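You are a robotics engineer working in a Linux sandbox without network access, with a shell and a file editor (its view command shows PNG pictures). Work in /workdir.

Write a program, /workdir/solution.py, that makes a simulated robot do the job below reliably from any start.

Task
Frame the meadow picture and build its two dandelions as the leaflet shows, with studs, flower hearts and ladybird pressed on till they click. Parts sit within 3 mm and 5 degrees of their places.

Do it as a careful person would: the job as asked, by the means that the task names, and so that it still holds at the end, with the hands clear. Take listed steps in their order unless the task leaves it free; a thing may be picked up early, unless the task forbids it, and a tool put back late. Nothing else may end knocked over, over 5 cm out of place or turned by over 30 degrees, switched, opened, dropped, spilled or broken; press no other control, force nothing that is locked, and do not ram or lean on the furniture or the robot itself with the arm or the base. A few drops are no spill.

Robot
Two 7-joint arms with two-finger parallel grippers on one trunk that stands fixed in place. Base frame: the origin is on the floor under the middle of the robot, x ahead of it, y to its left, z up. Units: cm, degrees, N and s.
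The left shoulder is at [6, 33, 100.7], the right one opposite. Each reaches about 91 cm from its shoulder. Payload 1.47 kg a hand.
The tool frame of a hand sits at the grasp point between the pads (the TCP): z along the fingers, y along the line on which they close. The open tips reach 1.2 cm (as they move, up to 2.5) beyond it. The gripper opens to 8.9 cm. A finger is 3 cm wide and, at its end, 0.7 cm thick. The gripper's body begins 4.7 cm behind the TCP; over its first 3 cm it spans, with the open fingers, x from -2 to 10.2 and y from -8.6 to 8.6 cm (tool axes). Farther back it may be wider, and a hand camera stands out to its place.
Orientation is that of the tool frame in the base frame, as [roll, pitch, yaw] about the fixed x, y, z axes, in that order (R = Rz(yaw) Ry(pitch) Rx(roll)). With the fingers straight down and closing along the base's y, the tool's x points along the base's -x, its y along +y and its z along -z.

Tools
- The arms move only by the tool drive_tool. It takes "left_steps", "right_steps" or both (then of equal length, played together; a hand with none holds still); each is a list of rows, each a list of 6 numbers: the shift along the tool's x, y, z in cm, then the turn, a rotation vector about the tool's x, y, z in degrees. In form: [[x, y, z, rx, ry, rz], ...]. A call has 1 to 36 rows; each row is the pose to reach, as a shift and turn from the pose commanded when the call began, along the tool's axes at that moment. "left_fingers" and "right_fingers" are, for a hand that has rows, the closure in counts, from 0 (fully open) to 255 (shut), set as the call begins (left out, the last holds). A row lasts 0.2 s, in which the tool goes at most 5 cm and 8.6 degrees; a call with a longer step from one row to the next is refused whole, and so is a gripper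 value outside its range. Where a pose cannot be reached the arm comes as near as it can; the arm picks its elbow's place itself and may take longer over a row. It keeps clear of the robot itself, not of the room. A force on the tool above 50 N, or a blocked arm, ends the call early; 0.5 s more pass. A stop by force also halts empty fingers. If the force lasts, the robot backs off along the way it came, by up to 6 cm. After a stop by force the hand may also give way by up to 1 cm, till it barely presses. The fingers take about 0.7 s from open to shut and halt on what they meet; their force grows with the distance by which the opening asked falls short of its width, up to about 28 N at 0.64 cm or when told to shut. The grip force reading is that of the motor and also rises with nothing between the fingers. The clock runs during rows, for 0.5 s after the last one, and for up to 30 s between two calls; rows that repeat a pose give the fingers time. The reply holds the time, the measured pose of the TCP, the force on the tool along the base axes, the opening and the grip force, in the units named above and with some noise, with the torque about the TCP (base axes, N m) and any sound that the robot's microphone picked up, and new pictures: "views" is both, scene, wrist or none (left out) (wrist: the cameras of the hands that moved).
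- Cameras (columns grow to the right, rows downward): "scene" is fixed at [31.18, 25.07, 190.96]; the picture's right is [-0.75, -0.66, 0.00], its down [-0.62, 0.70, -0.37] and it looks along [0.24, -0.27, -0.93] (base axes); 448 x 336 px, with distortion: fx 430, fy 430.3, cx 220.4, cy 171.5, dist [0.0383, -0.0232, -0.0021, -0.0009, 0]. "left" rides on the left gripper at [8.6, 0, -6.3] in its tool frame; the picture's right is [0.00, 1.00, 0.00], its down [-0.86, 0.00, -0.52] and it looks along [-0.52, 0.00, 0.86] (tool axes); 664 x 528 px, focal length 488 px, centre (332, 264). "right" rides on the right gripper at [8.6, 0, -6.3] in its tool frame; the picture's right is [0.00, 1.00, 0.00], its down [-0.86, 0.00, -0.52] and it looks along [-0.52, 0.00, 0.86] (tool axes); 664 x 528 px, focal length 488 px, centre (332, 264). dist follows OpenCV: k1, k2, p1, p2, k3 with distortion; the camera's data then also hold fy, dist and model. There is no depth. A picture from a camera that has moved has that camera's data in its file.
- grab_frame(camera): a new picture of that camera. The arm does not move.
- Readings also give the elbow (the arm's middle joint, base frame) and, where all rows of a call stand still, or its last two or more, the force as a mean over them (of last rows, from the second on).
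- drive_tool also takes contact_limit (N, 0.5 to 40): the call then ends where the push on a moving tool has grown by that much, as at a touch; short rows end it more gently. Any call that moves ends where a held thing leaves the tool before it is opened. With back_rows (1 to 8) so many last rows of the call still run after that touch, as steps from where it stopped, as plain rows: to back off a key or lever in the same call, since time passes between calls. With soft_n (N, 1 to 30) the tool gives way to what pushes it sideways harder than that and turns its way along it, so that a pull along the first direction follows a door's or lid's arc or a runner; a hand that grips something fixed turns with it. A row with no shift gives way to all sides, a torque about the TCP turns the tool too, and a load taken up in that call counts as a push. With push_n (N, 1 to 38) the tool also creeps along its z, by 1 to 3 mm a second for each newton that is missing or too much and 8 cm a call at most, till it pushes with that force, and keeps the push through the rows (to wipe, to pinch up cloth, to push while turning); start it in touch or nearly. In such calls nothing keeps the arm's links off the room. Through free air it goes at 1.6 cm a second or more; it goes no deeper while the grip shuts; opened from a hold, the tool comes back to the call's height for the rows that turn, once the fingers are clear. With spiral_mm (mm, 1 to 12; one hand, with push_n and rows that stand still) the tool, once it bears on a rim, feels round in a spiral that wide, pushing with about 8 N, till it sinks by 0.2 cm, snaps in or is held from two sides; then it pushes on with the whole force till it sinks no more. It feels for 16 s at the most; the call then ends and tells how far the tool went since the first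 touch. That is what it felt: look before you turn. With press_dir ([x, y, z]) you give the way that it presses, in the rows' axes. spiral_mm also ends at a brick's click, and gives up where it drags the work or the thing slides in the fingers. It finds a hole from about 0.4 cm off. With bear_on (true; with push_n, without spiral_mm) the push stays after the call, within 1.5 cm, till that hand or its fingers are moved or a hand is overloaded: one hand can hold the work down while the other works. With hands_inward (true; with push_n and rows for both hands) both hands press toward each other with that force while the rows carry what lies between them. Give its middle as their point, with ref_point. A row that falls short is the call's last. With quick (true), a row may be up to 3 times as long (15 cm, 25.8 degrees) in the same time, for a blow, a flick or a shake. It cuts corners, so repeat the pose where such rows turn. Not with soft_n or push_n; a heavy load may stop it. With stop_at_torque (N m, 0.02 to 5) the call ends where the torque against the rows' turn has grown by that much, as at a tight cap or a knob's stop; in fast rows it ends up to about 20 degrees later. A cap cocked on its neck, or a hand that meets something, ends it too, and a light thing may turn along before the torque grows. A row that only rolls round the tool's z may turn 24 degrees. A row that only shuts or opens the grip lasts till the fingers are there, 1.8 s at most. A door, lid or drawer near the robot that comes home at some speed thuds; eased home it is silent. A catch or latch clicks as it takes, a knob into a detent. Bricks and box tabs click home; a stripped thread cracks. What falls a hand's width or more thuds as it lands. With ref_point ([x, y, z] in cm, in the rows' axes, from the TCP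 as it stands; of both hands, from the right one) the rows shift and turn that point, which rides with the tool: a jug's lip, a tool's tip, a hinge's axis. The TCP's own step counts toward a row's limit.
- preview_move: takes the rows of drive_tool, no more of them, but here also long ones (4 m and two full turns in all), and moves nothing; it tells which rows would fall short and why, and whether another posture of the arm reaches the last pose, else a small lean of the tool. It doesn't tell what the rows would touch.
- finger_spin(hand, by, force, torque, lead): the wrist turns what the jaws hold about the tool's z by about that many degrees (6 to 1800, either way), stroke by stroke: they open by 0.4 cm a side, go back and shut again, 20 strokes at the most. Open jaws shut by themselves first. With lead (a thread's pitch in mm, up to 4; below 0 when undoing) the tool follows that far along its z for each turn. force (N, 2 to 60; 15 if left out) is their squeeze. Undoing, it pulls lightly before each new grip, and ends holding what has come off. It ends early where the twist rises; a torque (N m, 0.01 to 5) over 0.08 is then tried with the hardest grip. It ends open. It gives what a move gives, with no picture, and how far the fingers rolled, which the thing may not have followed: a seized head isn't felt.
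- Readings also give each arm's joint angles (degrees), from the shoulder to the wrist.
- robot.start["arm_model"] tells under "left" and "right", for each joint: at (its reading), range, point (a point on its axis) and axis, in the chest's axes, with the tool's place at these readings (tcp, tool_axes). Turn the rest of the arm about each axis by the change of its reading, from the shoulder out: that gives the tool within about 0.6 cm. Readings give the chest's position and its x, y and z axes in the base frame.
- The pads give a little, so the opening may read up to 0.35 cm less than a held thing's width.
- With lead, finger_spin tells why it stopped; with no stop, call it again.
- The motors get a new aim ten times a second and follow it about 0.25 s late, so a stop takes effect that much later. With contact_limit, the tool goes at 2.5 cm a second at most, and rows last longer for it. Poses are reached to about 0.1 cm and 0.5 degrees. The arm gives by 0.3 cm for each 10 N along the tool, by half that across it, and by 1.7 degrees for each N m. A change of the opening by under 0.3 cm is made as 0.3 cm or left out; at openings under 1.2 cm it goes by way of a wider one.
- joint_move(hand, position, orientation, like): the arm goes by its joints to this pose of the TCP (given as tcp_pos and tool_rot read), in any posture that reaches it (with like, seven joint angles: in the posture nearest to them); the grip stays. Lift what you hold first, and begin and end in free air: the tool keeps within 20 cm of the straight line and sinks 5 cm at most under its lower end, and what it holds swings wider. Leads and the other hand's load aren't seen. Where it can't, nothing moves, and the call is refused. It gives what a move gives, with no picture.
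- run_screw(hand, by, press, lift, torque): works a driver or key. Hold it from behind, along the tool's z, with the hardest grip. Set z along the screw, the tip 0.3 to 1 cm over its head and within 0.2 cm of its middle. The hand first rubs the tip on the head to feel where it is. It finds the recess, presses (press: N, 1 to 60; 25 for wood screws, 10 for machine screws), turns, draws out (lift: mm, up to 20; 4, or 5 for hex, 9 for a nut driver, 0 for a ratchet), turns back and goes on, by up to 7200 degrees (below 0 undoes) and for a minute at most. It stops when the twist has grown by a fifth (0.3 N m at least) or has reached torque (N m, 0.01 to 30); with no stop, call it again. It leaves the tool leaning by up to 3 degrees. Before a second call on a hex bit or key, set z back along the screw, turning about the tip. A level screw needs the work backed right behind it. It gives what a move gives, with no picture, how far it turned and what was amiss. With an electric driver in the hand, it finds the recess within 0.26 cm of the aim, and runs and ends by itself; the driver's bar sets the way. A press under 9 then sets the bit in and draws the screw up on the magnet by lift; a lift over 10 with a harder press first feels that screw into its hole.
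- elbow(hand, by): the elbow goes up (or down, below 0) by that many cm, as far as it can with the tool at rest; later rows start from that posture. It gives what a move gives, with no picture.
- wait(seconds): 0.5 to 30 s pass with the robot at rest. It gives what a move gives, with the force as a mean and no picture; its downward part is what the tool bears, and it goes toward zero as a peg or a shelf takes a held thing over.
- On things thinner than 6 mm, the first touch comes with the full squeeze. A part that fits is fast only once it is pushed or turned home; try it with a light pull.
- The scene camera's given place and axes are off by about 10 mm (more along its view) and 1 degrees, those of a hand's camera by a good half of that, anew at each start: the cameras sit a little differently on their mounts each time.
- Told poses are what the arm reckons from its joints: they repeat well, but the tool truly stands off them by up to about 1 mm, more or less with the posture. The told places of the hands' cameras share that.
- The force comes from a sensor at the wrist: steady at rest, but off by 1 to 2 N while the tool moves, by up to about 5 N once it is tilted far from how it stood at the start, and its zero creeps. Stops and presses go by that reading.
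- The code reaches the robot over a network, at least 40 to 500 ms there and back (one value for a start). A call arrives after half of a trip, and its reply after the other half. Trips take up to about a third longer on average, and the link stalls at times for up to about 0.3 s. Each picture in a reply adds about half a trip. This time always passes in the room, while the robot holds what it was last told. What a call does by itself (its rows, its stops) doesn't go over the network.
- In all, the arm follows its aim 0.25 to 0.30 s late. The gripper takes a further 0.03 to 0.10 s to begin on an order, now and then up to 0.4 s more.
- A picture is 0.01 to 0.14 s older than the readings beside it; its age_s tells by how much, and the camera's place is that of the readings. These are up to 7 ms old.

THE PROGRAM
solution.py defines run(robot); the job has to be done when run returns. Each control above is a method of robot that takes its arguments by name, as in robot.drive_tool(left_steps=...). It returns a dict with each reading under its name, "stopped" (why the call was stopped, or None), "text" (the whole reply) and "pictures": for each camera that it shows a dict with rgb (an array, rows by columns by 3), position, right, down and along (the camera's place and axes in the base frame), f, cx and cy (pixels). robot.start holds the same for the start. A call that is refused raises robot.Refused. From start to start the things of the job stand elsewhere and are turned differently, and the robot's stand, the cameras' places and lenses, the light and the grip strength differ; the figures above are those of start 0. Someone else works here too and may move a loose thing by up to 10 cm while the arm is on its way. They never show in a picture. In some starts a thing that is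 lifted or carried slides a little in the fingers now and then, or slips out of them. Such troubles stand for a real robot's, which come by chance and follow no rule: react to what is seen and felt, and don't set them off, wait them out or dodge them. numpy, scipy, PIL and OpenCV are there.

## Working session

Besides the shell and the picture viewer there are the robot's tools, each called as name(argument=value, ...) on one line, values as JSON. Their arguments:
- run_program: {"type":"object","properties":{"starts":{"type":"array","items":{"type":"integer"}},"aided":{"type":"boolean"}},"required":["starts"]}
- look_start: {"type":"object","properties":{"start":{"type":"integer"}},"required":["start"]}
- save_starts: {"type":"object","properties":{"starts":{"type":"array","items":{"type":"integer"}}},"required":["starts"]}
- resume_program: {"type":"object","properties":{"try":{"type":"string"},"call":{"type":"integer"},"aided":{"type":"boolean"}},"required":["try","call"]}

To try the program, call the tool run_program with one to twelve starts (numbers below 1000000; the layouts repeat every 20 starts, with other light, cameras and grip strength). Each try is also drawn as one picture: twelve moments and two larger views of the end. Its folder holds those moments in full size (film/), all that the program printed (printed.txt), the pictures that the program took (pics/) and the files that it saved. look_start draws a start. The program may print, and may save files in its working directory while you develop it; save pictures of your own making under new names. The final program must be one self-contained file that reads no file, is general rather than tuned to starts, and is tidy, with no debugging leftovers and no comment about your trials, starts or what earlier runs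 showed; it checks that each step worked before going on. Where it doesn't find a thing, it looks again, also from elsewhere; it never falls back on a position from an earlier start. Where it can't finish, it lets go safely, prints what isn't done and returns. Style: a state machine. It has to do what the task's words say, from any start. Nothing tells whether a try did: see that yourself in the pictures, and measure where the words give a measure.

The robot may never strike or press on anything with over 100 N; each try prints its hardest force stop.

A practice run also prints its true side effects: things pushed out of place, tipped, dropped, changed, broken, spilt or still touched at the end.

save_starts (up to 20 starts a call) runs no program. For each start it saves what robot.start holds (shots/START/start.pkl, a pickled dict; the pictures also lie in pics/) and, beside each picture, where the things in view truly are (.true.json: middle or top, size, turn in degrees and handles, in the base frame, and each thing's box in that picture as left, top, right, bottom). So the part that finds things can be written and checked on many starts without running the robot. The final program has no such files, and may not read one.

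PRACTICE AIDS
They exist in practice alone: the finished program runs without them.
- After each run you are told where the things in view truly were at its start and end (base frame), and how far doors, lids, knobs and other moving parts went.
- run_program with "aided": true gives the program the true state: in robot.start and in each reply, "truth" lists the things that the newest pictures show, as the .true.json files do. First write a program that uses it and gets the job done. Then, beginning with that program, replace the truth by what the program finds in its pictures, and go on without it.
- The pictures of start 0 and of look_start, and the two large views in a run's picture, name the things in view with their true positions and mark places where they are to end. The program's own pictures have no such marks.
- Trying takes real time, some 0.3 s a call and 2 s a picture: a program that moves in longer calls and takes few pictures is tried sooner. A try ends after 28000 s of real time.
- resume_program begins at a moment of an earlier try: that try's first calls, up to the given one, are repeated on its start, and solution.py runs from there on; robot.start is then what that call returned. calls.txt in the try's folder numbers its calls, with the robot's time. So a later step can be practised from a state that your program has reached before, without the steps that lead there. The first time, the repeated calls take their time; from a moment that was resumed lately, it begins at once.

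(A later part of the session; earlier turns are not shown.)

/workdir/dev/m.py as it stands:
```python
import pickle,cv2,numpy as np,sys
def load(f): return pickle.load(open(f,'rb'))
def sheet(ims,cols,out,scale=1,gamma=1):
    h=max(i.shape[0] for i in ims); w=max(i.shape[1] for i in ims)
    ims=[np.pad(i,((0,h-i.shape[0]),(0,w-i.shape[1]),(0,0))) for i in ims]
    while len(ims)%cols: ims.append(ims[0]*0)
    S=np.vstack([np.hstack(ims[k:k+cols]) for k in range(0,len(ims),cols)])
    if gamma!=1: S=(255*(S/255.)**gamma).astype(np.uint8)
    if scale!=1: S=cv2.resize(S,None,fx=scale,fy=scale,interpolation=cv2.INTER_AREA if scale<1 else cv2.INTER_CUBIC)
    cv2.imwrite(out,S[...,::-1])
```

```bash
cd /workdir; cat src/d_hand.py src/e_scene.py
```

```text
# ---------------------------------------------------------------- hands

FULL_OPENING, HAND_LENGTH, WRIST_OFFSET = 8.9, 24.65, 7.6
UPPER_ARM, FOREARM, ARM_LENGTH = 29.8, 35.1, 63.6
ELBOW_HOUSING = lattice([(-4, 4), (-13.5, 13.5), (0, 0)], 30)


class Trouble(Exception):
    """A step did not go as it should."""


class Stopped(Trouble):
    """The robot ended a move early."""


def tip_reach(width):
    """How far the fingertips stand beyond the TCP at this opening."""
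    return np.sqrt(5.5 ** 2 - (width / 2 - 0.893) ** 2) - 3.004


def finger_boxes(width):
    """Pad, bracket and knuckle of both fingers as ranges along the tool's x, y and z."""
    tip = tip_reach(width)
    sizes = ((1.5, 0, 0.72, 0, 4.0), (0.95, 0.72, 1.45, 0.65, 4.0), (1.6, 0, 4.2, 3.8, 8.0))
    return [((-x, x), (side * (width / 2 + y0), side * (width / 2 + y1)), (tip - z1, tip - z0))
            for x, y0, y1, z0, z1 in sizes for side in (1, -1)]


@cache
def finger_shape(width):
    return Shape([box(*ranges) for ranges in finger_boxes(width)])


@cache
def hand_points(width):
    """Points all over the fingers, the gripper's body, the wrist and the camera."""
    fingers = [lattice(ranges, step) for ranges, step
               in zip(finger_boxes(width), (0.55, 0.55, 0.8, 0.8, 1.5, 1.5))]
    bulk = [lattice(ranges, 2.5) for ranges in (((-2, 2), (-6.5, 6.5), (-8, -5.5)),
                                                ((-3.8, 3.8), (-6.5, 6.5), (-17, -8)),
                                                ((-5, 5), (-5, 5), (-30, -17)),
                                                ((7, 11.3), (-1.5, 1.5), (-9.5, -5.3)))]
    return np.vstack(fingers + bulk)


class Hand:
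    """One arm with its gripper and camera."""

    def __init__(self, robot, name):
        self.robot, self.name = robot, name
        self.side = 1 if name == "left" else -1
        self.model = robot.start["arm_model"][name]
        self.chest = np.array(robot.start["chest position"])
        self.shoulder = self.chest + self.model["point"][0]
        self.read(robot.start)
        self.aim = self.pose
        self.mount = inv(self.pose) @ camera_pose(robot.start["pictures"][name])
        self.camera_error, self.table_colour = np.eye(4), None
        self.doubt = 0.5

    def read(self, reply):
        turn = Rotation.from_euler("xyz", reply[self.name + "_tool_rot"], degrees=True)
        self.pose = frame(reply[self.name + "_tcp_pos"], turn.as_rotvec(degrees=True))
        self.width = reply[self.name + "_width"]
        self.force = np.array(reply[self.name + "_ft_force"])
        self.joints = np.array(reply[self.name + "_joint angles"])

    def outward(self, place):
        return bearing(np.asarray(place)[:2] - self.shoulder[:2])

    def wind(self, pose):
        """The hand's yaw from the outward direction; the last joint can't pass 0 or 360."""
        return (yaw_of(pose @ FINGERS_DOWN) - self.outward(at(pose))) % 360

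    def wrist(self, pose):
        """The line from the shoulder to the wrist."""
        arm = at(pose) - HAND_LENGTH * pose[:3, 2] - self.shoulder
        across = arm - (arm @ pose[:3, 2]) * pose[:3, 2]
        return arm - WRIST_OFFSET * across / norm(across)

    def spare(self, pose):
        """By how many cm the pose is within reach; negative if it is not."""
        if not 16 <= self.wind(pose) <= 344:
            return -100.0
        stretch = norm(self.wrist(pose))
        return min(ARM_LENGTH - stretch, stretch - 20, self.side * at(pose)[1] + 22)

    def body(self, pose, width):
        """Points all over the hand at this pose, and round the elbow's housing."""
        wrist = self.wrist(pose)
        span = norm(wrist)
        bend = (UPPER_ARM ** 2 + span ** 2 - FOREARM ** 2) / (2 * UPPER_ARM * span)
        rise = np.arcsin(wrist[2] / span) + np.arccos(np.clip(bend, -1, 1))
        elbow = UPPER_ARM * np.array([np.cos(rise), 0, np.sin(rise)])
        housing = apply(flat(self.shoulder, bearing(wrist)), elbow + ELBOW_HOUSING)
        return np.vstack([apply(pose, hand_points(round(width, 1))), housing])

    def upright(self, place, wind=180):
        return tool_pose(place, self.outward(place) + wind)

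    def kinematics(self, joints):
        """The tool's pose at these joint angles, and its rates of change with them."""
        model, pose, screws = self.model, frame(self.chest), []
        for point, axis, angle in zip(model["point"], model["axis"], joints - model["at"]):
            screws.append((apply(pose, point), pose[:3, :3] @ axis))
            pose = pose @ frame(point, np.multiply(axis, angle)) @ frame(np.negative(point))
        axes = Rotation.from_matrix(np.transpose(model["tool_axes"]))
        pose = pose @ frame(model["tcp"], axes.as_rotvec(degrees=True))
        return pose, np.array([np.r_[np.radians(np.cross(axis, at(pose) - point)), axis]
                               for point, axis in screws]).T

    def posture(self, pose):
        """Joint angles for the pose with the elbow up, neither swung in nor out."""
        joints = np.array([-self.side * self.outward(at(pose)), 15, 0, 95, 0, 60,
                           self.side * (self.wind(pose) - 180)])
        for _ in range(8):
            reached, rates = self.kinematics(joints)
            rates[:, 2] = 0
            miss = np.r_[at(pose) - at(reached), turn_of(pose @ inv(reached))]
            step = np.linalg.solve(rates.T @ rates + 1e-3 * np.eye(7), rates.T @ miss)
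            joints += step / max(1, np.abs(step).max() / 25)
        return joints

    def between(self, start, goal, step, turn_step):
        """Poses on the straight way to the goal, turning the way that the last joint can."""
        ends = np.array([np.r_[at(p), self.wind(p) + self.outward(at(p)), lean_of(p @ FINGERS_DOWN)]
                         for p in (start, goal)])
        change = ends[1] - ends[0]
        turn = abs(change[3]) + norm(change[4:])
        count = int(np.ceil(max(norm(change[:3]) / step, turn / turn_step, 1e-3)))
        states = ends[0] + np.outer(np.arange(1, count + 1) / count, change)
        return [tool_pose(state[:3], state[3], state[4:]) for state in states]

    def swing(self, goal, stride=25):
        """Goes through free air by the joints, so that the elbow stays up."""
        for pose in self.between(self.aim, goal, stride, 400):
            angles = Rotation.from_matrix(pose[:3, :3]).as_euler("xyz", degrees=True)
            reply = self.robot.joint_move(hand=self.name, position=at(pose).tolist(),
                                          orientation=angles.tolist(),
                                          like=self.posture(pose).tolist())
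            self.read(reply)
            self.aim = self.pose if reply["stopped"] else pose
            if reply["stopped"]:
                raise Stopped(reply["stopped"])

    def drive(self, poses, opening=None, **options):
        """One call of drive_tool through these poses. Tells whether it ended at a touch."""
        steps = [inv(self.aim) @ pose for pose in poses]
        options[self.name + "_steps"] = [np.r_[at(s), turn_of(s)].round(4).tolist() for s in steps]
        if opening is not None:
            counts = np.clip(round(255 * (1 - opening / FULL_OPENING)), 0, 255)
            options[self.name + "_fingers"] = int(counts)
        reply = self.robot.drive_tool(**options)
        self.read(reply)
        self.heard = reply["text"]
        stopped = reply["stopped"] or ""
        if "as much as was asked" in stopped:
            way = at(poses[-1]) - at(self.aim)
            self.aim = shifted(self.aim, way * (way @ (at(self.pose) - at(self.aim))) / (way @ way))
        elif stopped:
            self.aim = self.pose
            raise Stopped(stopped)
        else:
            self.aim = poses[-1] if norm(at(self.pose) - at(poses[-1])) < 1.5 else self.pose
        return bool(stopped)

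    def move(self, *goals, opening=None):
        """Goes straight from one goal nearby to the next."""
        poses = [self.aim]
        for goal in goals:
            poses += self.between(poses[-1], goal, 2, 6)
        self.drive(poses[1:], opening)

    def feel(self, goal, limit, step=0.4, **options):
        """Goes straight toward the goal; tells whether it met something on the way."""
        step = max(step, norm(at(goal) - at(self.aim)) / 34)
        return self.drive(self.between(self.aim, goal, step, 4), contact_limit=limit, **options)

    def grip(self, opening):
        self.drive([self.aim] * 3, opening)

    def look(self):
        return View(self, self.robot.grab_frame(camera=self.name)["pictures"][self.name])

    def viewpoint(self, target, distance, wind):
        """A reachable pose from which the camera looks at the target, or None."""
        outward = self.outward(target)
        axis = flat((0, 0, 0), outward)[:3, 1]
        for lean in range(0, 50, 5):
            pose = tool_pose((0, 0, 0), outward + wind, -lean * axis)
            sight = apply(pose @ self.mount, np.array([0, -0.06, 1]) * distance)
            pose = shifted(pose, target - sight)
            if self.spare(pose) > 0.5:
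                return pose
        return None


# ---------------------------------------------------------------- the scene

@dataclass(eq=False)
class Part:
    kind: Kind
    pose: np.ndarray
    score: float = 1.0
    view: View = None    # the picture in which it was last measured

    def cover(self, grow=0.03):
        return self.kind.shape.cover(self.pose, grow)

    def footprint(self, margin=0.0):
        return FINE.stamp(apply(self.pose, self.kind.shape.points), margin)

    def distance(self, place):
        """How far a place lies outside the part, seen from above."""
        x, y, _ = apply(inv(self.pose), np.r_[place[:2], at(self.pose)[2]])
        straight = (self.kind.length - self.kind.width) / 2
        return np.hypot(max(abs(x) - straight, 0), y) - self.kind.width / 2

    def overlaps(self, other):
        return min(self.distance(at(other.pose)) - other.kind.width / 2,
                   other.distance(at(self.pose)) - self.kind.width / 2) < -0.6

    def coloured(self, view, tints, points, cover):
        """How much the shown ones of these points have the part's colour; NaN if few are."""
        points = apply(self.pose, points)
        pixels = view.project(points[view.shows(points, cover)])
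        return likeness(sample(tints, pixels[None]), self.kind).mean() if len(pixels) > 3 else np.nan

    def measure(self, view, tints, cover):
        """The part as it is fitted to the picture, or None if colour or edges don't agree."""
        kind = self.kind
        free = freedoms([X / 2, Y / 2], [2 * Z]) if kind.is_rail else freedoms([X / 4, Y / 4])
        pose, support = fit(view, kind.shape, self.pose, free, cover)
        pose = ladybird_facing(view, pose) if kind is LADYBIRD else pose
        part = Part(kind, pose, 1 + support if kind.is_rail else self.score, view)
        part.support = support
        if support < 0.75 or not part.coloured(view, tints, kind.skin, cover) > 0.2:
            return None
        beyond = [lattice([(x, x), (-0.8, 0.8), (0, 0)], 0.4) for x in
                  (kind.length / 2 + 0.5, -kind.length / 2 - 0.5) if kind.is_rail]
        goes_on = any(part.coloured(view, tints, end, cover + part.cover()) > 0.3 for end in beyond)
        return None if goes_on else part


def spot_round_parts(view, tints, z, cover):
    """Patches of each round kind's colour and size."""
    pixels, seen = FINE.from_above(view, z + 0.75, cover)
    tints = sample(tints, pixels)
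    for kind in (k for k in KINDS if not k.is_rail):
        like, radius = likeness(tints, kind), kind.width / 2
        around = FINE.disc(radius + 1.1) & ~FINE.disc(radius + 0.45, radius + 1.1)
        score = np.nan_to_num(mean_under(like, seen, FINE.disc(0.85 * radius), 0.95)
                              - mean_under(like, seen, around, 0.75))
        peaks = (score > 0.35) & (score == FINE.morph(score, cv2.MORPH_DILATE, 1.2))
        for cell in np.argwhere(peaks):
            yield Part(kind, flat(np.r_[FINE.place(cell), z]), score[tuple(cell)])


def spot_rails(view, tints, z, cover):
    """Strips of the rails' colour that end where a rail would."""
    pixels, seen = COARSE.from_above(view, z + 1.6, cover)
    like = np.where(seen, likeness(sample(tints, pixels), LONG_RAIL) > 0.2, np.nan)
    middles = COARSE.xy[COARSE.morph(like == 1, cv2.MORPH_OPEN, 0.5)]
    middles = middles[::len(middles) // 2500 + 1]
    turns = [flat((0, 0, 0), yaw) for yaw in range(0, 180, 3)]

    def mean_at(x, y):
        probes = np.array([apply(turn, lattice([x, y, (0, 0)], 2))[:, :2] for turn in turns])
        return COARSE.read(like, middles[:, None, None] + probes).mean(2)

    for kind in (LONG_RAIL, SHORT_RAIL):
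        half = kind.length / 2
        ends = [mean_at((x, x), (-0.5, 0.5)) for x in (half + 1.6, -half - 1.6)]
        sides = [mean_at((-5, 5), (y, y)) for y in (2.6, -2.6)]
        tips = [mean_at((x, 0.8 * x), (-0.7, 0.7)) for x in (half - 1, 1 - half)]
        body = mean_at((3 - half, half - 3), (-0.7, 0.7))
        score = np.nan_to_num((body + np.minimum(*tips)) / 2 - np.maximum(*ends)
                              - np.nan_to_num(np.fmin(*sides)))
        while score.size and score.max() > 0.7:
            best = np.argwhere(score >= score.max() - 0.02)
            near = best[norm(middles[best[:, 0]] - middles[best[0, 0]], axis=1) < 3]
            middle = middles[near[:, 0]].mean(0)
            yield Part(kind, shifted(turns[near[len(near) // 2, 1]], np.r_[middle, z]), score.max())
            score[norm(middles - middle, axis=1) < 2.5] = 0


class Scene:
    """What is known of the table: the board, the parts and the room around them."""

    def __init__(self, board):
        self.board = self.home = board
        self.loose, self.mounted = [], []
        self.ground = np.zeros(FINE.shape, bool)

    @property
    def table(self):
        return at(self.board)[2]

    @property
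    def assembly(self):
        return sum((step.shape for step in self.mounted), BOARD)

    def footprint(self, margin=0.0, slide=(0, 0, 0)):
        """The cells under the board, and those that it passes over in a slide."""
        points = apply(self.board, BOARD.points)
        return FINE.stamp(np.vstack([points, points + slide]), margin)

    def cover(self, grow=0.1):
        return self.assembly.cover(self.board, grow)

    def table_colour(self, view):
        pixels, seen = FINE.from_above(view, self.table, self.cover())
        return np.median(sample(view.smooth, pixels)[seen & self.footprint(3)], axis=0)

    def bare_table(self, view, bare):
        """The cells that the view shows bare and that hang together with the known table."""
        pixels, seen = FINE.from_above(view, self.table, self.cover())
        near = norm(FINE.xy - at(view.pose)[:2], axis=2) < 1.5 * (at(view.pose)[2] - self.table)
        cells = FINE.morph(seen & near & (sample(bare, pixels) > 0.5), cv2.MORPH_OPEN, 0.5)
        labels = cv2.connectedComponents(cells.astype(np.uint8))[1]
        return cells & np.isin(labels, labels[cells & (self.ground | self.footprint(1.5))])

    def observe(self, view):
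        """Brings the map of the table and of the loose parts up to date with a picture."""
        tints, bare = view.tints(view.hand.table_colour)
        cells = self.bare_table(view, bare)
        self.ground |= cells | self.footprint(1)
        cover = self.cover()
        guesses = [p for p in self.loose if p.kind.is_rail
                   and view.shows(apply(p.pose, p.kind.skin), cover).sum() > 6]
        spots = [*spot_rails(view, tints, self.table, cover),
                 *spot_round_parts(view, tints, self.table, cover)]
        guesses += [p for p in spots if cells[p.footprint(1.9) & ~p.footprint(0.4)].mean() > 0.5]
        found = [guess.measure(view, tints, cover) for guess in guesses]
        found = sorted(filter(None, found), key=lambda p: -p.score)
        found += [p for p in self.loose if cells[p.footprint()].mean() < 0.4]
        self.loose = []
        for part in found:
            if not any(part.overlaps(other) for other in self.loose):
                self.loose.append(part)

    def locate_board(self, view, cover=(), doubt=0.3):
        free = freedoms([X * doubt, Y * doubt], [Z * 3 * doubt])
        board, support = fit(view, self.assembly, self.board, free, list(cover))
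        if support < 0.5:
            raise Trouble("the board is not where it was")
        rest = Shape(BOARD.solids[:2]) 
        rest = sum((step.shape for step in self.mounted), rest).cover(board, 0.02)
        fine, peg_support = refine(view, PEGS, board, freedoms([X * 0.05, Y * 0.05]), [*cover, *rest], (3, 2, 2))
        log("board", support, at(board) - at(self.board), yaw_of(board) - yaw_of(self.board), "pegs", peg_support, at(fine) - at(board))
        self.board = fine

    def missing(self):
        """The kinds of which fewer parts are known than are still needed."""
        needed = [step.kind for step in LEAFLET if step not in self.mounted]
        return [k for k in KINDS if needed.count(k) > sum(p.kind is k for p in self.loose)]

    def level_ground(self):
        """The cells of the table with nothing on them but the board and the parts."""
        return (FINE.morph(self.ground, cv2.MORPH_CLOSE, 0.4)
                | np.any([part.footprint(1.2) for part in self.loose], axis=0))

    def terrain(self):
        """How high the rest may be: low clutter, and the leaning leaflet and the walls."""
        ground = self.level_ground()
        table = FINE.morph(ground, cv2.MORPH_CLOSE, 4)
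        x, y = FINE.xy[table].T
        front = np.where(table.any(0), table.argmax(0), table.any(1).argmax())
        reached = np.arange(FINE.shape[0])[:, None] >= front
        behind = np.maximum.accumulate(reached & ~table, axis=0)
        leaning = np.minimum(np.cumsum(behind, axis=0) / FINE.per_cm * np.tan(np.radians(62)), 26)
        walls = ((FINE.xy[..., 0] > x.max()) | (FINE.xy[..., 1] > max(y.max(), 50))
                 | (FINE.xy[..., 1] < min(y.min(), -50)))
        return self.table + 2.0 * (reached & ~ground), self.table + np.where(walls, 200, leaning)


class Relief:
    """The heights of all things over the table's plane, widened by three margins."""

    def __init__(self, scene, without=None):
        heights, tall = scene.terrain()
        things = scene.cover() + [c for p in scene.loose if p is not without for c in p.cover()]
        for solid, pose, _ in things:
            points = apply(pose, solid.points)
            heights = np.maximum(heights, FINE.stamp(points) * points[:, 2].max())
        self.levels = np.dstack([np.maximum(FINE.morph(heights, cv2.MORPH_DILATE, near),
                                            FINE.morph(tall, cv2.MORPH_DILATE, far))
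                                 for near, far in ((0.25, 0.5), (0.6, 1.5), (1.2, 3))])

    def room(self, points):
        """By how many of the margins the points stay clear of everything."""
        return int((points[:, 2:] > FINE.read(self.levels, points)).all(0).sum())
```

```bash
cd /workdir; cat src/f_plan.py; cat src/h_dev.py
```

```text
# ---------------------------------------------------------------- planning

CARRY_LEVEL, STAND_OFF, SLACK, RELEASE = 6.8, 6.5, 1.6, 0.8
PITCHES = (0, -7, 7, -14, 14, -22, -30, -38, -45)
STEEPEST_MOUNT = 14


@dataclass
class Plan:
    """How a hand takes a part, and the spot to put it on; None if it goes to its seat."""
    hand: Hand
    part: Part
    pick: np.ndarray     # the tool's pose
    grip: np.ndarray     # the part's pose in the tool's frame
    cost: float
    spot: np.ndarray = None


@cache
def grip_of(kind, pitch, along):
    """The pose in the tool's frame of a level part that the pitched fingers hold low down."""
    side = 1 if pitch >= 0 else -1
    inset = min(1.5, 0.35 / np.tan(np.radians(2 * abs(pitch) + 0.1)))
    tool = tool_pose((0, 0, 0), 0, -pitch * Y)
    low_corner = apply(tool, (1.5 * side, 0, tip_reach(kind.width)))
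    return inv(shifted(tool, (along - side * inset, 0, 0.75 if kind.is_rail else 0.17) - low_corner))


def grasps(part, to_mount):
    """Tool pose, grip and cost of each way to take a part; a rail's hole must stay in sight."""
    kind, alongs, rolls = part.kind, [0], [0]
    if kind.is_rail:
        hole = kind.length / 2 - 1.3
        alongs = [6.5 - hole, 5 - hole, 3.5 - hole] + ([] if to_mount else [0, 3, 6])
        rolls = [0, -6, 6, -13, 13, -20, 20]
    pitches = [p for p in PITCHES if abs(p) <= STEEPEST_MOUNT or not to_mount]
    for turn, pitch, along, roll in product(range(0, 360, 180 if kind.is_rail else 15),
                                            pitches, alongs, rolls):
        grip, spin = grip_of(kind, pitch, along), flat((0, 0, 0), turn)
        rolled = frame(Z * (0.9 + 0.02 * abs(roll)), X * roll) @ frame(-0.9 * Z)
        cost = 0.07 * abs(pitch) + 0.14 * abs(roll) + 0.1 * abs(along)
        if kind is LADYBIRD:
            yield (part.pose @ spin @ inv(grip), grip @ inv(spin),
                   cost + 2 * np.sin(np.radians(turn)) ** 2)
        else:
            yield part.pose @ spin @ rolled @ inv(grip), grip, cost


def stand_off(kind, pick):
    """The pose from which the camera sees the part before the fingers go round it."""
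    return pick @ frame((3 if kind.is_rail else 0, 0, -STAND_OFF))


class Planner:
    """Finds ways to take, carry and set down parts in the scene as it is now."""

    def __init__(self, scene, hands, working):
        self.scene, self.hands, self.working = scene, hands, working
        self.relief = cache(lambda without=None: Relief(scene, without))

    def raised(self, pose, points):
        """The pose, lifted until all the points are above the board's pegs."""
        low = apply(pose, points)[:, 2].min()
        return shifted(pose, Z * max(0, self.scene.table + CARRY_LEVEL - low))

    def hover(self, hand, kind, put, grip):
        """The pose above and beside a seat from which both the held part and the peg are seen."""
        aside = (put @ grip)[:3, 1] if kind.is_rail else -put[:3, 0] * (1, 1, 0)
        if kind.is_rail:
            aside = aside * np.sign(aside @ (hand.shoulder - at(put)))
        pose = shifted(put, aside * (2.8 if kind.is_rail else kind.width / 2))
        return self.raised(pose, at(grip)[None])

    def picks(self, part, to_mount):
        """The ways in which a hand can take the part, cheapest first."""
        plans, relief = [], self.relief(part)
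        opening = part.kind.width + SLACK
        for hand, (tool, grip, cost) in product(self.hands, grasps(part, to_mount)):
            outward = flat((0, 0, 0), hand.outward(at(tool)))[:3, 0]
            if tool[2, 2] > -0.95 and tool[:3, 2] @ outward < 0.6 * norm(tool[:2, 2]):
                continue
            back = stand_off(part.kind, tool)
            if all(hand.spare(pose) > 0 for pose in (tool, back, self.raised(tool, hand_points(opening)))):
                room = min(relief.room(hand.body(pose, opening))
                           for pose in (tool, back, tool @ frame(-2 * Z)))
                cost += (3 - room) ** 2 * 0.3 + 0.2 * (hand is not self.working)
                cost += 0.001 * abs(hand.wind(tool) - 180)
                plans += [Plan(hand, part, tool, grip, cost)] if room else []
        return sorted(plans, key=lambda plan: plan.cost)

    def put(self, plan, target):
        """The cost and the tool pose of the best way to set the part down there, or None."""
        hand, kind, ways = plan.hand, plan.part.kind, []
        for pose in kind.alike(target):
            tool = pose @ inv(plan.grip)
            poses = (tool, self.hover(hand, kind, tool, plan.grip))
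            spare = min(hand.spare(pose) for pose in poses)
            outward = flat((0, 0, 0), hand.outward(at(tool)))[:3, 0]
            if spare > 0 and (tool[2, 2] < -0.95 or tool[:3, 2] @ outward > 0):
                room = min(self.relief(plan.part).room(hand.body(pose, kind.width + RELEASE))
                           for pose in poses)
                cost = (3 - room) ** 2 * 0.3 + 0.001 * abs(hand.wind(tool) - hand.wind(plan.pick))
                ways += [(cost + 0.1 * max(0, 2 - spare), tool)] if room else []
        return min(ways, key=lambda way: way[0], default=None)

    def direct(self, parts, seat):
        """The best plan that takes one of the parts straight to the seat, or None."""
        best, puts = None, {}
        for part in parts:
            for plan in self.picks(part, True):
                plan.cost += 0.12 * norm(at(part.pose) - at(seat))
                if best and plan.cost >= best.cost:
                    break
                key = (plan.hand, plan.grip.round(3).tobytes())
                if key not in puts:
                    puts[key] = self.put(plan, seat)
                if puts[key]:
                    plan.cost += puts[key][0]
                    best = plan if not best or plan.cost < best.cost else best
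        return best

    def spots(self, part, reserved):
        """Poses of the part on free table, nearest first."""
        scene, kind = self.scene, part.kind
        taken = ~scene.level_ground() | scene.footprint(1) | reserved
        taken |= np.any([p.footprint() for p in scene.loose if p is not part], axis=0)
        found = []
        for yaw in range(0, 180, 30) if kind.is_rail else [yaw_of(part.pose)]:
            half = (kind.length / 2 + 1.8, kind.width / 2 + 2.2)
            kernel = FINE.oblong(half, yaw, 16) if kind.is_rail else FINE.disc(half[1])
            free = cv2.filter2D(taken.astype(np.float32), -1, kernel.astype(np.float32)) < 0.5
            places = FINE.xy[::8, ::8][free[::8, ::8]]
            found += [flat(np.r_[xy, scene.table], yaw) for xy in places]
        return sorted(found, key=lambda pose: norm(at(pose) - at(part.pose)))

    def relay(self, parts, seat=None, reserved=False):
        """A plan that moves one of the parts to a spot from which it gets to the seat, or None."""
        plans = sorted((plan for part in parts for plan in self.picks(part, False)),
                       key=lambda plan: plan.cost)
        for plan in {(p.hand, p.part): p for p in reversed(plans)}.values().__reversed__():
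            kind = plan.part.kind
            for margin in (1.5, -3):
                takers = [h for h in self.hands if seat is None or reach(h, kind, seat) > margin]
                spots = (spot for spot in self.spots(plan.part, reserved)
                         if any(reach(h, kind, spot) > margin for h in takers)
                         and self.put(plan, spot))
                for plan.spot in islice(spots, 0, 24, 3):
                    if seat is None or self.direct([Part(kind, plan.spot)], seat):
                        return plan
        return None

    def slide(self, steps):
        """The shift of the board that best brings the seats in reach, and the parts in its way."""
        scene, level, options = self.scene, self.scene.level_ground(), []
        prints = [(p, p.footprint(2.4 if p.kind is LONG_RAIL else 0.6)) for p in scene.loose]
        here = scene.footprint(0.4)
        takers = {}
        for step in steps:
            near = {h: max((reach(h, p.kind, p.pose) for p in scene.loose if p.kind is step.kind),
                           default=0) for h in self.hands}
            takers[step] = [h for h in self.hands if near[h] >= min(-5, max(near.values()))]
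        for shift in product(np.arange(0, -22, -1.5), (0, -3, 3, -6, 6), [0]):
            swept = scene.footprint(0.4, shift) & ~here
            if not level[swept].all():
                continue
            blockers = [part for part, cells in prints if cells[swept].any()]
            cost = 2.5 * len(blockers) + 0.8 * any(shift) + 0.02 * norm(shift)
            for step in steps:
                seat = shifted(scene.board, shift) @ step.seat
                spare = {hand: reach(hand, step.kind, seat) for hand in self.hands}
                cost += np.interp(max(spare[h] for h in takers[step]), (-5, -3, 0, 1.5), (1, 0.4, 0.3, 0))
                if step is steps[0]:
                    cost += 10 * max(0, 1.5 - max(spare.values()))
            options.append((cost, np.array(shift), blockers))
        return min(options, key=lambda option: option[0])[1:]

    def route(self, hand, goal, load=np.zeros((0, 3))):
        """Poses that lead the hand clear of everything to the goal, and how far it may swing at once."""
        points = np.vstack([hand_points(round(hand.width, 1)), load])
        start, end = self.raised(hand.aim, points), self.raised(goal, points)

        def like(pose, place):
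            return tool_pose(place, hand.outward(place) + hand.wind(pose), lean_of(pose @ FINGERS_DOWN))

        routes = [[], [like(end, at(start))], [like(start, at(end))]]
        for z in (max(at(start)[2], at(end)[2]), self.scene.table + 30):
            hub = np.r_[at(self.scene.home)[:2] + (-18, 15 * hand.side), z]
            routes.append([like(start, hub), like(end, hub)])
        best = (0, None)
        for vias in routes:
            stops = [start, *vias, end]
            poses = [p for a, b in zip(stops, stops[1:]) for p in hand.between(a, b, 1.5, 8)]
            rooms = [self.relief().room(np.vstack([hand.body(p, hand.width), apply(p, load)]))
                     * (hand.spare(p) > -0.6) for p in poses]
            room = min(rooms[:-1], default=3) - 0.01 * sum(r < 2 for r in rooms)
            best = max(best, (room, stops), key=lambda way: way[0])
            if room >= 2:
                break
        if best[1] is None:
            raise Trouble("no clear way for the hand")
        return best[1], 4 * best[0] + 4


def reach(hand, kind, pose):
    """By how many cm the upright hand can reach a part's grip."""
    along = kind.length / 2 - 7.8 if kind.is_rail else 0
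    return max(hand.spare(hand.upright(apply(pose, (x, 0, 2.5)))) for x in {along, -along})


def log(*a): pass
def debug(*a): pass
```

```bash
cd /workdir; cat src/g_job.py; cat dev/ld.py dev/t8.py
```

```text
# ---------------------------------------------------------------- the job

class State(Enum):
    FIND_BOARD = auto()
    CALIBRATE = auto()
    SEARCH = auto()
    CHOOSE = auto()
    SLIDE = auto()
    PICK = auto()
    RELAY = auto()
    MOUNT = auto()
    PRESS = auto()
    CHECK = auto()
    RECOVER = auto()
    RESTORE = auto()
    GIVE_UP = auto()
    DONE = auto()


SEARCHES = ((48, 330), (32, 250), (44, 150), (26, 90), (36, 30))   # distance and right-hand wind


class Job:
    """The state machine. Each state is a method that returns the next state."""

    def __init__(self, robot):
        self.robot = robot
        self.hands = [Hand(robot, "right"), Hand(robot, "left")]
        self.hand = self.hands[0]
        self.scene = self.plan = self.destination = self.seated = None
        self.holding = False
        self.troubles = self.searches = 0

    def run(self):
        state = State.FIND_BOARD
        while state is not State.DONE:
            try:
                state = getattr(self, state.name.lower())()
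            except (Trouble, self.robot.Refused) as trouble:
                print(f"{state.name}: {trouble}")
                self.troubles += 1
                state = State.RECOVER if self.troubles < 8 else State.GIVE_UP

    @property
    def steps(self):
        return [step for step in LEAFLET if step not in self.scene.mounted]

    def planner(self):
        return Planner(self.scene, self.hands, self.hand)

    # ---- moving about

    def parking(self, hand):
        return hand.upright((44, 32 * hand.side, 120), 180 + 90 * hand.side)

    def use(self, hand):
        """Makes this the working hand; the other one goes out of its way."""
        if hand is not self.hand:
            self.travel(self.parking(self.hand))
            self.hand = hand

    def travel(self, goal):
        hand, load = self.hand, np.zeros((0, 3))
        if self.holding:
            load = apply(self.plan.grip, self.plan.part.kind.shape.points)
        (start, *stops), stride = self.planner().route(hand, goal, load)
        if norm(at(start) - at(hand.aim)) > 0.5:
            hand.move(start)
        for stop in stops:
            hand.swing(stop, stride)
        if norm(at(goal) - at(stops[-1])) > 0.1:
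            hand.move(goal)

    def look_at(self, target, distance, wind):
        """A picture of the target from a safe pose, or None if there is none."""
        hand, relief = self.hand, Relief(self.scene)
        for other in sorted(range(30, 331, 30), key=lambda w: abs(w - wind)):
            pose = hand.viewpoint(target, distance, other)
            if pose is not None and relief.room(hand.body(pose, hand.width)) == 3:
                self.travel(pose)
                return hand.look()
        return None

    def explore(self, distance, wind, around, enough=lambda: False):
        """Looks over the working hand's half of the table, outward from a place."""
        scene, hand = self.scene, self.hand
        offset = FINE.xy - at(scene.home)[:2]
        todo = (hand.side * offset[..., 1] > -2) & (np.abs(offset) < (30, 52)).all(-1)
        wind = wind if hand.side < 0 else 360 - wind
        hand.grip(FULL_OPENING)
        while not enough():
            places = FINE.xy[FINE.morph(todo & FINE.morph(scene.level_ground(), cv2.MORPH_DILATE, 1.5),
                                        cv2.MORPH_OPEN, 1.5)]
            if not len(places):
                return
            nearest = places[norm(places - around[:2], axis=1).argmin()]
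            target = places[norm(places - nearest, axis=1) < 0.45 * distance].mean(0)
            todo &= np.minimum(norm(FINE.xy - target, axis=2), norm(FINE.xy - nearest, axis=2)) > 5
            view = self.look_at(np.r_[target, scene.table], distance, wind)
            if view:
                scene.observe(view)
                seen = FINE.morph(FINE.from_above(view, scene.table)[1], cv2.MORPH_ERODE, 3)
                todo &= ~seen | (norm(FINE.xy - at(view.pose)[:2], axis=2) > 0.95 * distance)

    # ---- getting to know the place

    def find_board(self):
        self.hands[1].swing(self.parking(self.hands[1]), 25)
        for x, y, wind in ((62, -5, 330), (62, 15, 300), (72, -15, 300), (52, 0, 240)):
            self.hand.swing(self.hand.viewpoint(np.array([x, y, 76]), 50, wind), 25)
            board = find_board(self.hand.look(), np.arange(64, 85, 2.5))
            if board is not None:
                self.scene = Scene(board)
                return State.CALIBRATE
        print("The picture board was not found.")
        return State.GIVE_UP

    def calibrate(self):
        """Each hand finds how its camera sits, feels the table's level and maps its side."""
        scene = self.scene
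        for hand in (h for h in self.hands if h.table_colour is None):
            self.use(hand)
            views = []
            for wind, x, y, distance in ((330, 0, 0, 40), (255, -7, 0, 36), (180, -3, -7, 42),
                                         (90, 0, 7, 34)):
                hand.swing(hand.viewpoint(at(scene.board) + (x, y * hand.side, 0), distance,
                                          wind if hand.side < 0 else 360 - wind), 25)
                views.append(hand.look())
            board = calibrate(hand, views, scene.board, False)
            touch = tool_pose(apply(board, (-8.7, 7 * hand.side, SLAB_TOP + tip_reach(0))),
                              yaw_of(board) - 90 * hand.side)
            hand.swing(shifted(touch, (3, 0, 14)) if hand.spare(shifted(touch, (3, 0, 14))) > 0
                       else shifted(touch, Z * 14))
            views.append(hand.look())
            hand.move(shifted(touch, Z * 2.2), opening=0)
            if not hand.feel(shifted(touch, Z * -2.2), 2, 0.15):
                raise Trouble("the fingers did not meet the board")
            rise = Z * (at(hand.pose)[2] - at(touch)[2])
            hand.move(shifted(touch, Z * 12))
            hand.grip(FULL_OPENING)
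            hand.swing(tool_pose(apply(board, (-6, 4 * hand.side, 16)), yaw_of(board) + 90 * hand.side)
                       if hand.spare(hand.upright(apply(board, (-6, 4 * hand.side, 16)))) > 0 else
                       tool_pose(at(hand.pose), yaw_of(board) + 90 * hand.side))
            views.append(hand.look())
            hand.camera_error = inv(views[0].told) @ shifted(views[0].pose, rise)
            scene.board = scene.home = calibrate(hand, views, shifted(board, rise), True)
            hand.doubt, hand.table_colour = 0, scene.table_colour(views[0])
            for view in views[:4]:
                scene.observe(view)
            self.explore(*SEARCHES[0], at(scene.board))
        return State.SEARCH if scene.missing() else State.CHOOSE

    def search(self):
        """Looks again for missing parts, each time from elsewhere."""
        scene = self.scene
        self.searches += 1
        around = at(self.hand.pose)
        for hand in sorted(self.hands, key=lambda h: h is not self.hand):
            if scene.missing():
                self.use(hand)
                self.explore(*SEARCHES[self.searches % len(SEARCHES)], around,
                             lambda: not scene.missing())
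        return State.SEARCH if scene.missing() and self.searches < len(SEARCHES) else State.CHOOSE

    # ---- one part

    def choose(self):
        """Decides what comes next: a search, a slide of the board, a relay or a mounting."""
        scene, planner, steps = self.scene, self.planner(), self.steps
        if not steps:
            return State.RESTORE
        if steps[0].kind in scene.missing() and self.searches < len(SEARCHES):
            return State.SEARCH
        parts = [part for part in scene.loose if part.kind is steps[0].kind]
        seat, plan = scene.board @ steps[0].seat, None
        if scene.mounted:
            shift, blockers = planner.slide(steps)
            if blockers:
                plan = planner.relay(blockers, reserved=scene.footprint(2, shift))
            elif shift.any():
                self.destination = shifted(scene.board, shift)
                return State.SLIDE
        self.plan = plan or planner.direct(parts, seat) or planner.relay(parts, seat)
        if self.plan is None:
            raise Trouble(f"no way to bring a {steps[0].kind.name} to its seat")
        return State.PICK

    def take(self, kind, pick):
        """Goes round a part from the stand-off and shuts the fingers on it."""
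        hand = self.hand
        hand.move(pick @ frame(-2.6 * Z))
        if hand.feel(pick, 3, 0.3) and norm(at(hand.pose) - at(pick)) > 0.3:
            raise Trouble(f"the fingers met something at the {kind.name}")
        hand.grip(0)
        if not -0.35 < hand.width - kind.width < 0.25:
            raise Trouble(f"the fingers hold {hand.width:.2f} cm, not a {kind.name}")

    def let_go(self):
        hand = self.hand
        hand.grip(hand.width + RELEASE)
        self.holding = False
        hand.move(self.planner().raised(hand.aim, hand_points(0)))

    def pick(self):
        scene, plan, kind = self.scene, self.plan, self.plan.part.kind
        self.use(plan.hand)
        self.hand.grip(kind.width + SLACK)
        self.travel(stand_off(kind, plan.pick))
        view = self.hand.look()
        scene.observe(view)
        old, seen = plan.part, [p for p in scene.loose if p.view is view and p.kind is kind]
        part = min(seen, key=lambda p: norm(at(p.pose) - at(old.pose)), default=None)
        if part is None or not part.overlaps(old):
            scene.loose = [p for p in scene.loose if p is not old]
            raise Trouble(f"the {kind.name} is not where it was")
        turn = wrap(yaw_of(part.pose) - yaw_of(old.pose), 180) if kind.period else 0
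        shift = at(part.pose) - at(old.pose)
        pick = twisted(plan.pick, np.r_[shift, Z * turn], at(old.pose))
        if (abs(turn) > 20 or norm(shift) > 1.5 or self.hand.spare(pick) < -0.5
                or not Relief(scene, part).room(self.hand.body(pick, kind.width + SLACK))):
            return State.CHOOSE
        self.take(kind, pick)
        self.holding, plan.part, plan.pick = True, part, pick
        scene.ground |= part.footprint(1.2)
        scene.loose.remove(part)
        return State.MOUNT if plan.spot is None else State.RELAY

    def relay(self):
        """Sets the held part down on the table."""
        plan, hand, planner = self.plan, self.hand, self.planner()
        way = planner.put(plan, plan.spot)
        self.travel(shifted(way[1], Z * 1.2))
        if not hand.feel(shifted(way[1], Z * -0.8), 2.5, 0.15):
            raise Trouble("the part did not meet the table")
        pose = hand.pose @ plan.grip
        self.scene.loose.append(Part(plan.part.kind, flat(np.r_[at(pose)[:2], self.scene.table], yaw_of(pose))))
        self.let_go()
        return State.CHOOSE

    def measure_grip(self, view):
        """Fits the held part to the picture, since it may have shifted in the fingers."""
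        plan, kind = self.plan, self.plan.part.kind
        side = view.tool[:3, 1]
        ahead = np.cross(side, Z)
        free = freedoms([ahead * 0.3, side * 0.15, Z * 0.08],
                        [side * 2] + ([Z * 0.4, ahead * 0.5] if kind.is_rail else []))
        pose, support = fit(view, kind.shape, view.tool @ plan.grip, free, [])
        log("grip", support, at(inv(view.tool) @ pose) - at(plan.grip), turn_of(inv(view.tool @ plan.grip) @ pose))
        if support < 0.6:
            raise Trouble(f"the {kind.name} does not sit in the fingers as it should")
        plan.grip = inv(view.tool) @ (ladybird_facing(view, pose) if kind is LADYBIRD else pose)

    def mount(self):
        scene, plan, hand, step = self.scene, self.plan, self.hand, self.steps[0]
        kind, planner = step.kind, self.planner()
        way = planner.put(plan, scene.board @ step.seat)
        if way is None:
            raise Trouble(f"the {kind.name} can't be seated as it is held")
        self.travel(planner.hover(hand, kind, way[1], plan.grip))
        view = hand.look()
        self.measure_grip(view)
        held = view.tool @ plan.grip
        scene.locate_board(view, kind.shape.cover(held, 0.1))
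        debug(view, [(kind.shape, held), (scene.assembly, scene.board)], kind.shape.cover(held, -0.01))
        seat = scene.board @ step.seat
        turn = wrap(yaw_of(seat) - yaw_of(held), kind.period) if kind.period else 0
        if abs(turn) > 20:
            return State.MOUNT
        self.seated = flat(at(seat), yaw_of(held) + turn) @ inv(plan.grip)
        above = shifted(self.seated, Z * (step.depth + 0.6))
        hand.move(placed(above, np.r_[at(above)[:2], at(hand.aim)[2]]), above)
        log("residual", at(hand.pose) - at(above), turn_of(hand.pose @ inv(above)))
        met = hand.feel(shifted(self.seated, Z * -0.3), 4, 0.15)
        gap = at(hand.pose)[2] - at(self.seated)[2]
        log("insert", met, gap, hand.force, at(hand.pose)[:2] - at(above)[:2], turn_of(hand.pose @ inv(above)))
        if gap > (0.7 if kind.clicks else 0.2):
            hand.move(shifted(above, Z * 0.5))
            raise Trouble(f"the {kind.name} did not go onto its peg")
        if kind.clicks:
            return State.PRESS
        self.let_go()
        return State.CHECK

    def press(self):
        hand = self.hand
        hand.feel(shifted(self.seated, Z * -1.0), 30, 0.1)
        log("press", at(hand.pose)[2] - at(self.seated)[2], hand.force, hand.heard[-300:])
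        self.let_go()
        return State.CHECK

    def check(self):
        """Looks whether the part sits on its seat."""
        scene, step = self.scene, self.steps[0]
        view = self.hand.look()
        scene.mounted.append(step)
        scene.locate_board(view)
        others = sum((s.shape for s in scene.mounted[:-1]), BOARD).cover(scene.board, 0.03)
        pose, support = fit(view, step.kind.shape, scene.board @ step.seat,
                            freedoms([X * 0.1, Y * 0.1, Z * 0.1]), others)
        log("check", str(step), support, at(pose) - at(scene.board @ step.seat))
        debug(view, [(scene.assembly, scene.board)])
        self.troubles = self.searches = 0
        return State.CHOOSE

    # ---- the board

    def slide(self):
        """Draws the board over the table by its near rail, which the pegs hold."""
        scene, seat = self.scene, LEAFLET[0].seat
        handle = Part(LONG_RAIL, scene.board @ seat)
        planner = self.planner()
        for plan in planner.picks(handle, False):
            end = self.destination @ inv(scene.board) @ plan.pick
            if plan.hand.spare(end) > 0.5 and plan.pick[2, 2] < -0.999:
                break
        else:
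            raise Trouble("no hand can slide the board")
        self.use(plan.hand)
        self.hand.grip(LONG_RAIL.width + SLACK)
        self.travel(stand_off(LONG_RAIL, plan.pick))
        grip = inv(plan.pick) @ scene.board
        scene.locate_board(self.hand.look())
        self.take(LONG_RAIL, scene.board @ inv(grip))
        self.hand.feel(self.destination @ inv(grip), 12, 0.5)
        scene.board = flat(np.r_[at(self.hand.pose @ grip)[:2], scene.table], yaw_of(self.hand.pose @ grip))
        self.let_go()
        scene.locate_board(self.hand.look())
        log("slid", at(scene.board) - at(self.destination), yaw_of(scene.board) - yaw_of(self.destination))
        return State.CHOOSE

    def restore(self):
        """Puts the board back where it stood, and takes the hands away."""
        scene = self.scene
        if norm(at(scene.board) - at(scene.home)) > 0.3:
            self.destination = scene.home
            return State.SLIDE
        self.travel(self.parking(self.hand))
        print("The picture is finished.")
        return State.DONE

    # ---- when things go wrong

    def recover(self):
        hand = self.hand
        if self.holding and abs(hand.width - self.plan.part.kind.width) < 0.35:
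            return State.MOUNT if self.plan.spot is None else State.RELAY
        self.let_go()
        return State.CHOOSE

    def give_up(self):
        print("Not done:", ", ".join(map(str, self.steps)))
        return State.DONE
import sys; sys.path.insert(0,'/workdir/dev')
from lib import *; import pickle,time,glob,json
from m import sheet,load
np.set_printoptions(suppress=True,linewidth=200)
class FH:
    def __init__(s,r): s.mount=r['mount']; s.camera_error=r['err'].copy(); s.doubt=0; s.width=8.9
def mkview(h,d):
    h.width=d['width']; T=d['told']
    return View(h,dict(rgb=d['rgb'],f=d['f'],cx=332,cy=264,position=at(T),right=T[:3,0],down=T[:3,1],along=T[:3,2]))
def loadrec(path):
    rec=load(path); out={}
    for n in ('right','left'):
        h=FH(rec[n]); h.name=n; out[n]=(h,[mkview(h,d) for d in rec[n]['views']],rec[n]['board'])
    return out
def draw(v,items,scale=1,gamma=0.8,cover=[]):
    im=(255*(v.rgb/255.)**gamma).astype(np.uint8)
    if scale!=1: im=cv2.resize(im,None,fx=scale,fy=scale,interpolation=cv2.INTER_CUBIC)
    for shape,pose in items:
        p,n=v.contour(shape,pose,cover,900)
        for u in (v.project(p)+.5)*scale-.5: cv2.circle(im,tuple(np.rint(u*16).astype(int)),8,(255,0,255),-1,cv2.LINE_AA,4)
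    return im

def scatter(rows,out='v/s1.png'):
    im=np.full((900,1800,3),230,np.uint8)
    f=[lambda a,b,l:(int(100+(a+.2)*380),int(150-b*280)),lambda a,b,l:(int(1000+(a+.2)*380),int(350-l*330))]
    for k in (0,1):
        for a in np.arange(-.25,1.9,.25): p=f[k](a,0,0); cv2.line(im,(p[0],0),(p[0],900),(190,190,190)); cv2.putText(im,'%.2f'%a,(p[0],890),0,.4,(0,0,0))
        for y in np.arange(-2.5,1.1,.25): p=f[k](-.4,y,y); cv2.line(im,(k*900,p[1]),(k*900+900,p[1]),(190,190,190)); cv2.putText(im,'%.2f'%y,(k*900,p[1]),0,.4,(0,0,0))
        for n,a,b,l,c in rows:
            p=f[k](a,b,l); cv2.circle(im,p,7,tuple(int(x) for x in c),-1); cv2.putText(im,n,(p[0]-4,p[1]+4),0,.4,(0,0,0) if sum(c)>250 else (255,255,255))
    cv2.imwrite(out,im[...,::-1])
from ld import *
def truth(st):
    T={}
    for f in glob.glob(f'shots/{st%20}/pics/*.true.json'):
        for t in json.load(open(f))['things']: T[tuple(t['centre'])]=t
    return list(T.values())
def mapim(S):
    t=np.maximum(*S.terrain())-S.table; im=np.zeros(t.shape+(3,),np.uint8)
    im[...,0]=np.clip(t*9,0,255)+0; im[...,2]=(t>50)*255; im[...,1]=S.ground*130; im[(t>1)&(t<2.1)]=(200,200,0)
    for p in S.loose: im[p.footprint()]=255
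    im[S.footprint()]=(150,150,255)
    return np.ascontiguousarray(im[::-1,::-1])
def report(S,st):
    T=truth(st); o=[]
    for p in S.loose:
        q=min(T,key=lambda q:norm(at(p.pose)[:2]-q['centre'][:2])); d=norm(at(p.pose)[:2]-q['centre'][:2])
        if d>.4 or not any(w in q['name'] for w in p.kind.name.split()[-2:][:1]+p.kind.name.split()[-1:]): o.append(f"{p.kind.name}:{p.score:.2f}/{p.support:.2f} !!{d:.1f} {at(p.pose)[:2].round(1)}")
    return f"n={len(S.loose)} missing {[k.name for k in S.missing()]} {o}"
if __name__=='__main__':
 ims=[]
 for st in (0,2,12):
  R=loadrec(f'runs/011_start{st}/rec.pkl'); S=None
  for n in R:
    h,V,b=R[n]; b=placed(b,np.r_[at(b)[:2],74.]); h.camera_error=inv(V[0].told)@shifted(V[0].pose,-Z*.1)
    S=S or Scene(b); h.table_colour=S.table_colour(V[0]); t0=time.time()
    for k,v in enumerate(V): S.observe(v)
    print(st,n,round((time.time()-t0)/8,1),report(S,st))
  ims.append(mapim(S))
 sheet(ims,3,'v/s1.png',1)
```

```bash
cd /workdir; cut -c1-250 runs/018_start0/printed.txt | head -60; ls runs/018_start0; sed -n 120,145p runs/018_start0/calls.txt | cut -c1-220
```

```text
FIND_BOARD | call 0 pic 0 t 0 
CALIBRATE | call 4 pic 1 t 5 
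    cal [0.14, 0.17, 0.12, 0.16] [66.78, 1.55, 73.93] -0.14 [0.27, 0.36, 1.44]
    cal [0.16, 0.24, 0.14, 0.18, 0.19, 0.18] [66.77, 1.55, 74.0] 0.05 [0.2, 0.35, 1.4]
    cal [0.25, 0.34, 0.17, 0.22] [66.81, 1.3, 74.38] -0.34 [0.41, 0.67, -0.33]
    cal [0.36, 0.3, 0.32, 0.33, 0.25, 0.22] [66.82, 1.32, 74.11] 0.13 [0.2, 0.39, -0.07]
PICK long rail [52.5 -2. ] left wind 126 lean 0 cost 1.7 spot None | call 66 pic 21 t 145 real 85
    grip 0.82 [-0.13, -0.17, 0.03] [0.06, 0.48, -0.1]
    board 0.96 [-0.08, 0.0, 0.0] -0.03 pegs 1.0 [-0.0, 0.0, 0.0]
    residual [0.02, -0.04, 0.04] [0.02, -0.14, 0.19]
    insert True 2.59 [0.7, 0.6, 0.9] [0.06, -0.09] [-0.28, 0.06, 0.19]
MOUNT: the long rail did not go onto its peg
RECOVER | call 81 pic 23 t 174 
    grip 0.82 [-0.0, -0.01, -0.02] [-0.1, -0.06, 0.01]
    board 0.95 [0.0, -0.01, 0.0] 0.03 pegs 1.0 [-0.0, 0.0, 0.0]
    residual [-0.02, 0.02, -0.04] [-0.13, -0.05, 0.17]
    insert True 2.58 [0.3, 0.4, 0.4] [0.09, -0.05] [-0.43, -0.05, 0.07]
MOUNT: the long rail did not go onto its peg
RECOVER | call 87 pic 24 t 182 
    grip 0.82 [-0.0, 0.0, -0.02] [-0.08, -0.1, 0.04]
    board 0.99 [-0.0, 0.0, 0.0] -0.04 pegs 1.0 [0.0, 0.01, 0.0]
    residual [-0.06, 0.02, -0.05] [0.27, -0.13, 0.15]
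    insert True 2.58 [0.8, 0.5, 0.3] [0.04, -0.07] [-0.23, -0.23, 0.05]
MOUNT: the long rail did not go onto its peg
RECOVER | call 93 pic 25 t 190 
    grip 0.81 [-0.0, 0.0, -0.01] [-0.02, -0.05, 0.02]
    board 0.99 [0.0, 0.01, 0.0] 0.02 pegs 1.0 [-0.0, 0.0, 0.0]
    residual [0.11, 0.04, -0.01] [0.13, 0.06, 0.05]
    insert True -0.02 [0.6, 0.0, 0.8] [0.06, 0.03] [0.03, 0.06, 0.05]
    board 0.69 [-0.06, -0.11, 0.0] 0.05 pegs 1.0 [0.01, 0.01, 0.0]
    check long rail (near side) 0.85 [-0.07, -0.05, 0.08]
PICK long rail [46.4  1.2] left wind 128 lean 0 cost 0.1 spot [44.  1.] | call 101 pic 27 t 205 real 115
SLIDE | call 113 pic 28 t 228 [-6.0, 0.0, 0.0]
    board 0.77 [0.01, 0.02, 0.0] 0.12 pegs 1.0 [-0.0, -0.02, 0.0]
    board 0.52 [0.07, 0.03, 0.0] 0.15 pegs 0.95 [-0.0, -0.0, 0.0]
    slid [0.02, 0.04, 0.0] 0.09
PICK long rail [44.1  1. ] left wind 134 lean 0 cost 3.8 spot None | call 123 pic 30 t 247 real 135
    grip 0.74 [-0.17, -0.16, 0.1] [0.1, 0.37, -0.11]
    board 0.77 [0.0, 0.0, 0.0] -0.15 pegs 0.93 [-0.0, -0.01, 0.0]
    residual [-0.02, 0.03, 0.05] [-0.03, 0.2, -0.12]
    insert True 2.66 [0.4, 0.0, 0.6] [-0.03, -0.06] [0.07, 0.2, -0.12]
MOUNT: the long rail did not go onto its peg
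RECOVER | call 136 pic 32 t 271 
    grip 0.79 [0.0, -0.0, -0.02] [-0.13, -0.33, 0.04]
    board 0.8 [0.04, 0.02, 0.0] 0.01 pegs 0.99 [-0.0, -0.01, 0.0]
    residual [0.01, 0.03, -0.01] [0.05, -0.17, -0.08]
    insert True 2.6 [-0.4, 0.4, 0.6] [0.05, 0.0] [-0.15, -0.07, -0.18]
    # 142 drive_tool stopped in row 1 (left hand): the held thing left the tool; the commanded pose is now the measured one []
MOUNT: stopped in row 1 (left hand): the held thing left the tool; the commanded pose is now the measured one
RECOVER | call 142 pic 33 t 280 
SEARCH | call 144 pic 33 t 282 ['long rail']
SEARCH | call 190 pic 47 t 364 ['long rail']
SEARCH | call 227 pic 57 t 433 ['long rail']
SEARCH | call 297 pic 79 t 546 ['long rail']
SEARCH | call 350 pic 93 t 648 ['long rail']
CHOOSE: no way to bring a long rail to its seat
RECOVER | call 379 pic 101 t 707 
CHOOSE: no way to bring a long rail to its seat
RECOVER | call 381 pic 101 t 712 
CHOOSE: no way to bring a long rail to its seat
calls.txt
ck_101.pkl
ck_113.pkl
ck_123.pkl
ck_144.pkl
ck_379.pkl
ck_381.pkl
ck_383.pkl
ck_385.pkl
ck_387.pkl
ck_389.pkl
ck_66.pkl
dbg_022.jpg
dbg_023.jpg
dbg_024.jpg
dbg_025.jpg
dbg_026.jpg
dbg_031.jpg
dbg_032.jpg
film
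film.png
pics
printed.txt
rec.pkl
solution.py
start.pkl
120 243.7 s drive_tool
121 245.2 s drive_tool
122 246.6 s drive_tool
123 246.8 s grab_frame
124 249.6 s drive_tool
125 250.8 s joint_move
126 251.3 s grab_frame
127 254.1 s drive_tool
128 256.7 s drive_tool
129 258.5 s drive_tool
130 260.2 s drive_tool
131 262.7 s joint_move
132 265.2 s joint_move
133 265.5 s grab_frame
134 267.6 s drive_tool
135 269.9 s drive_tool
136 270.8 s drive_tool
137 272.8 s drive_tool
138 274.1 s joint_move
139 274.3 s grab_frame
140 276.3 s drive_tool
141 278.6 s drive_tool
142 279.8 s drive_tool
143 281.3 s drive_tool
144 282.3 s drive_tool
145 284.2 s drive_tool
```

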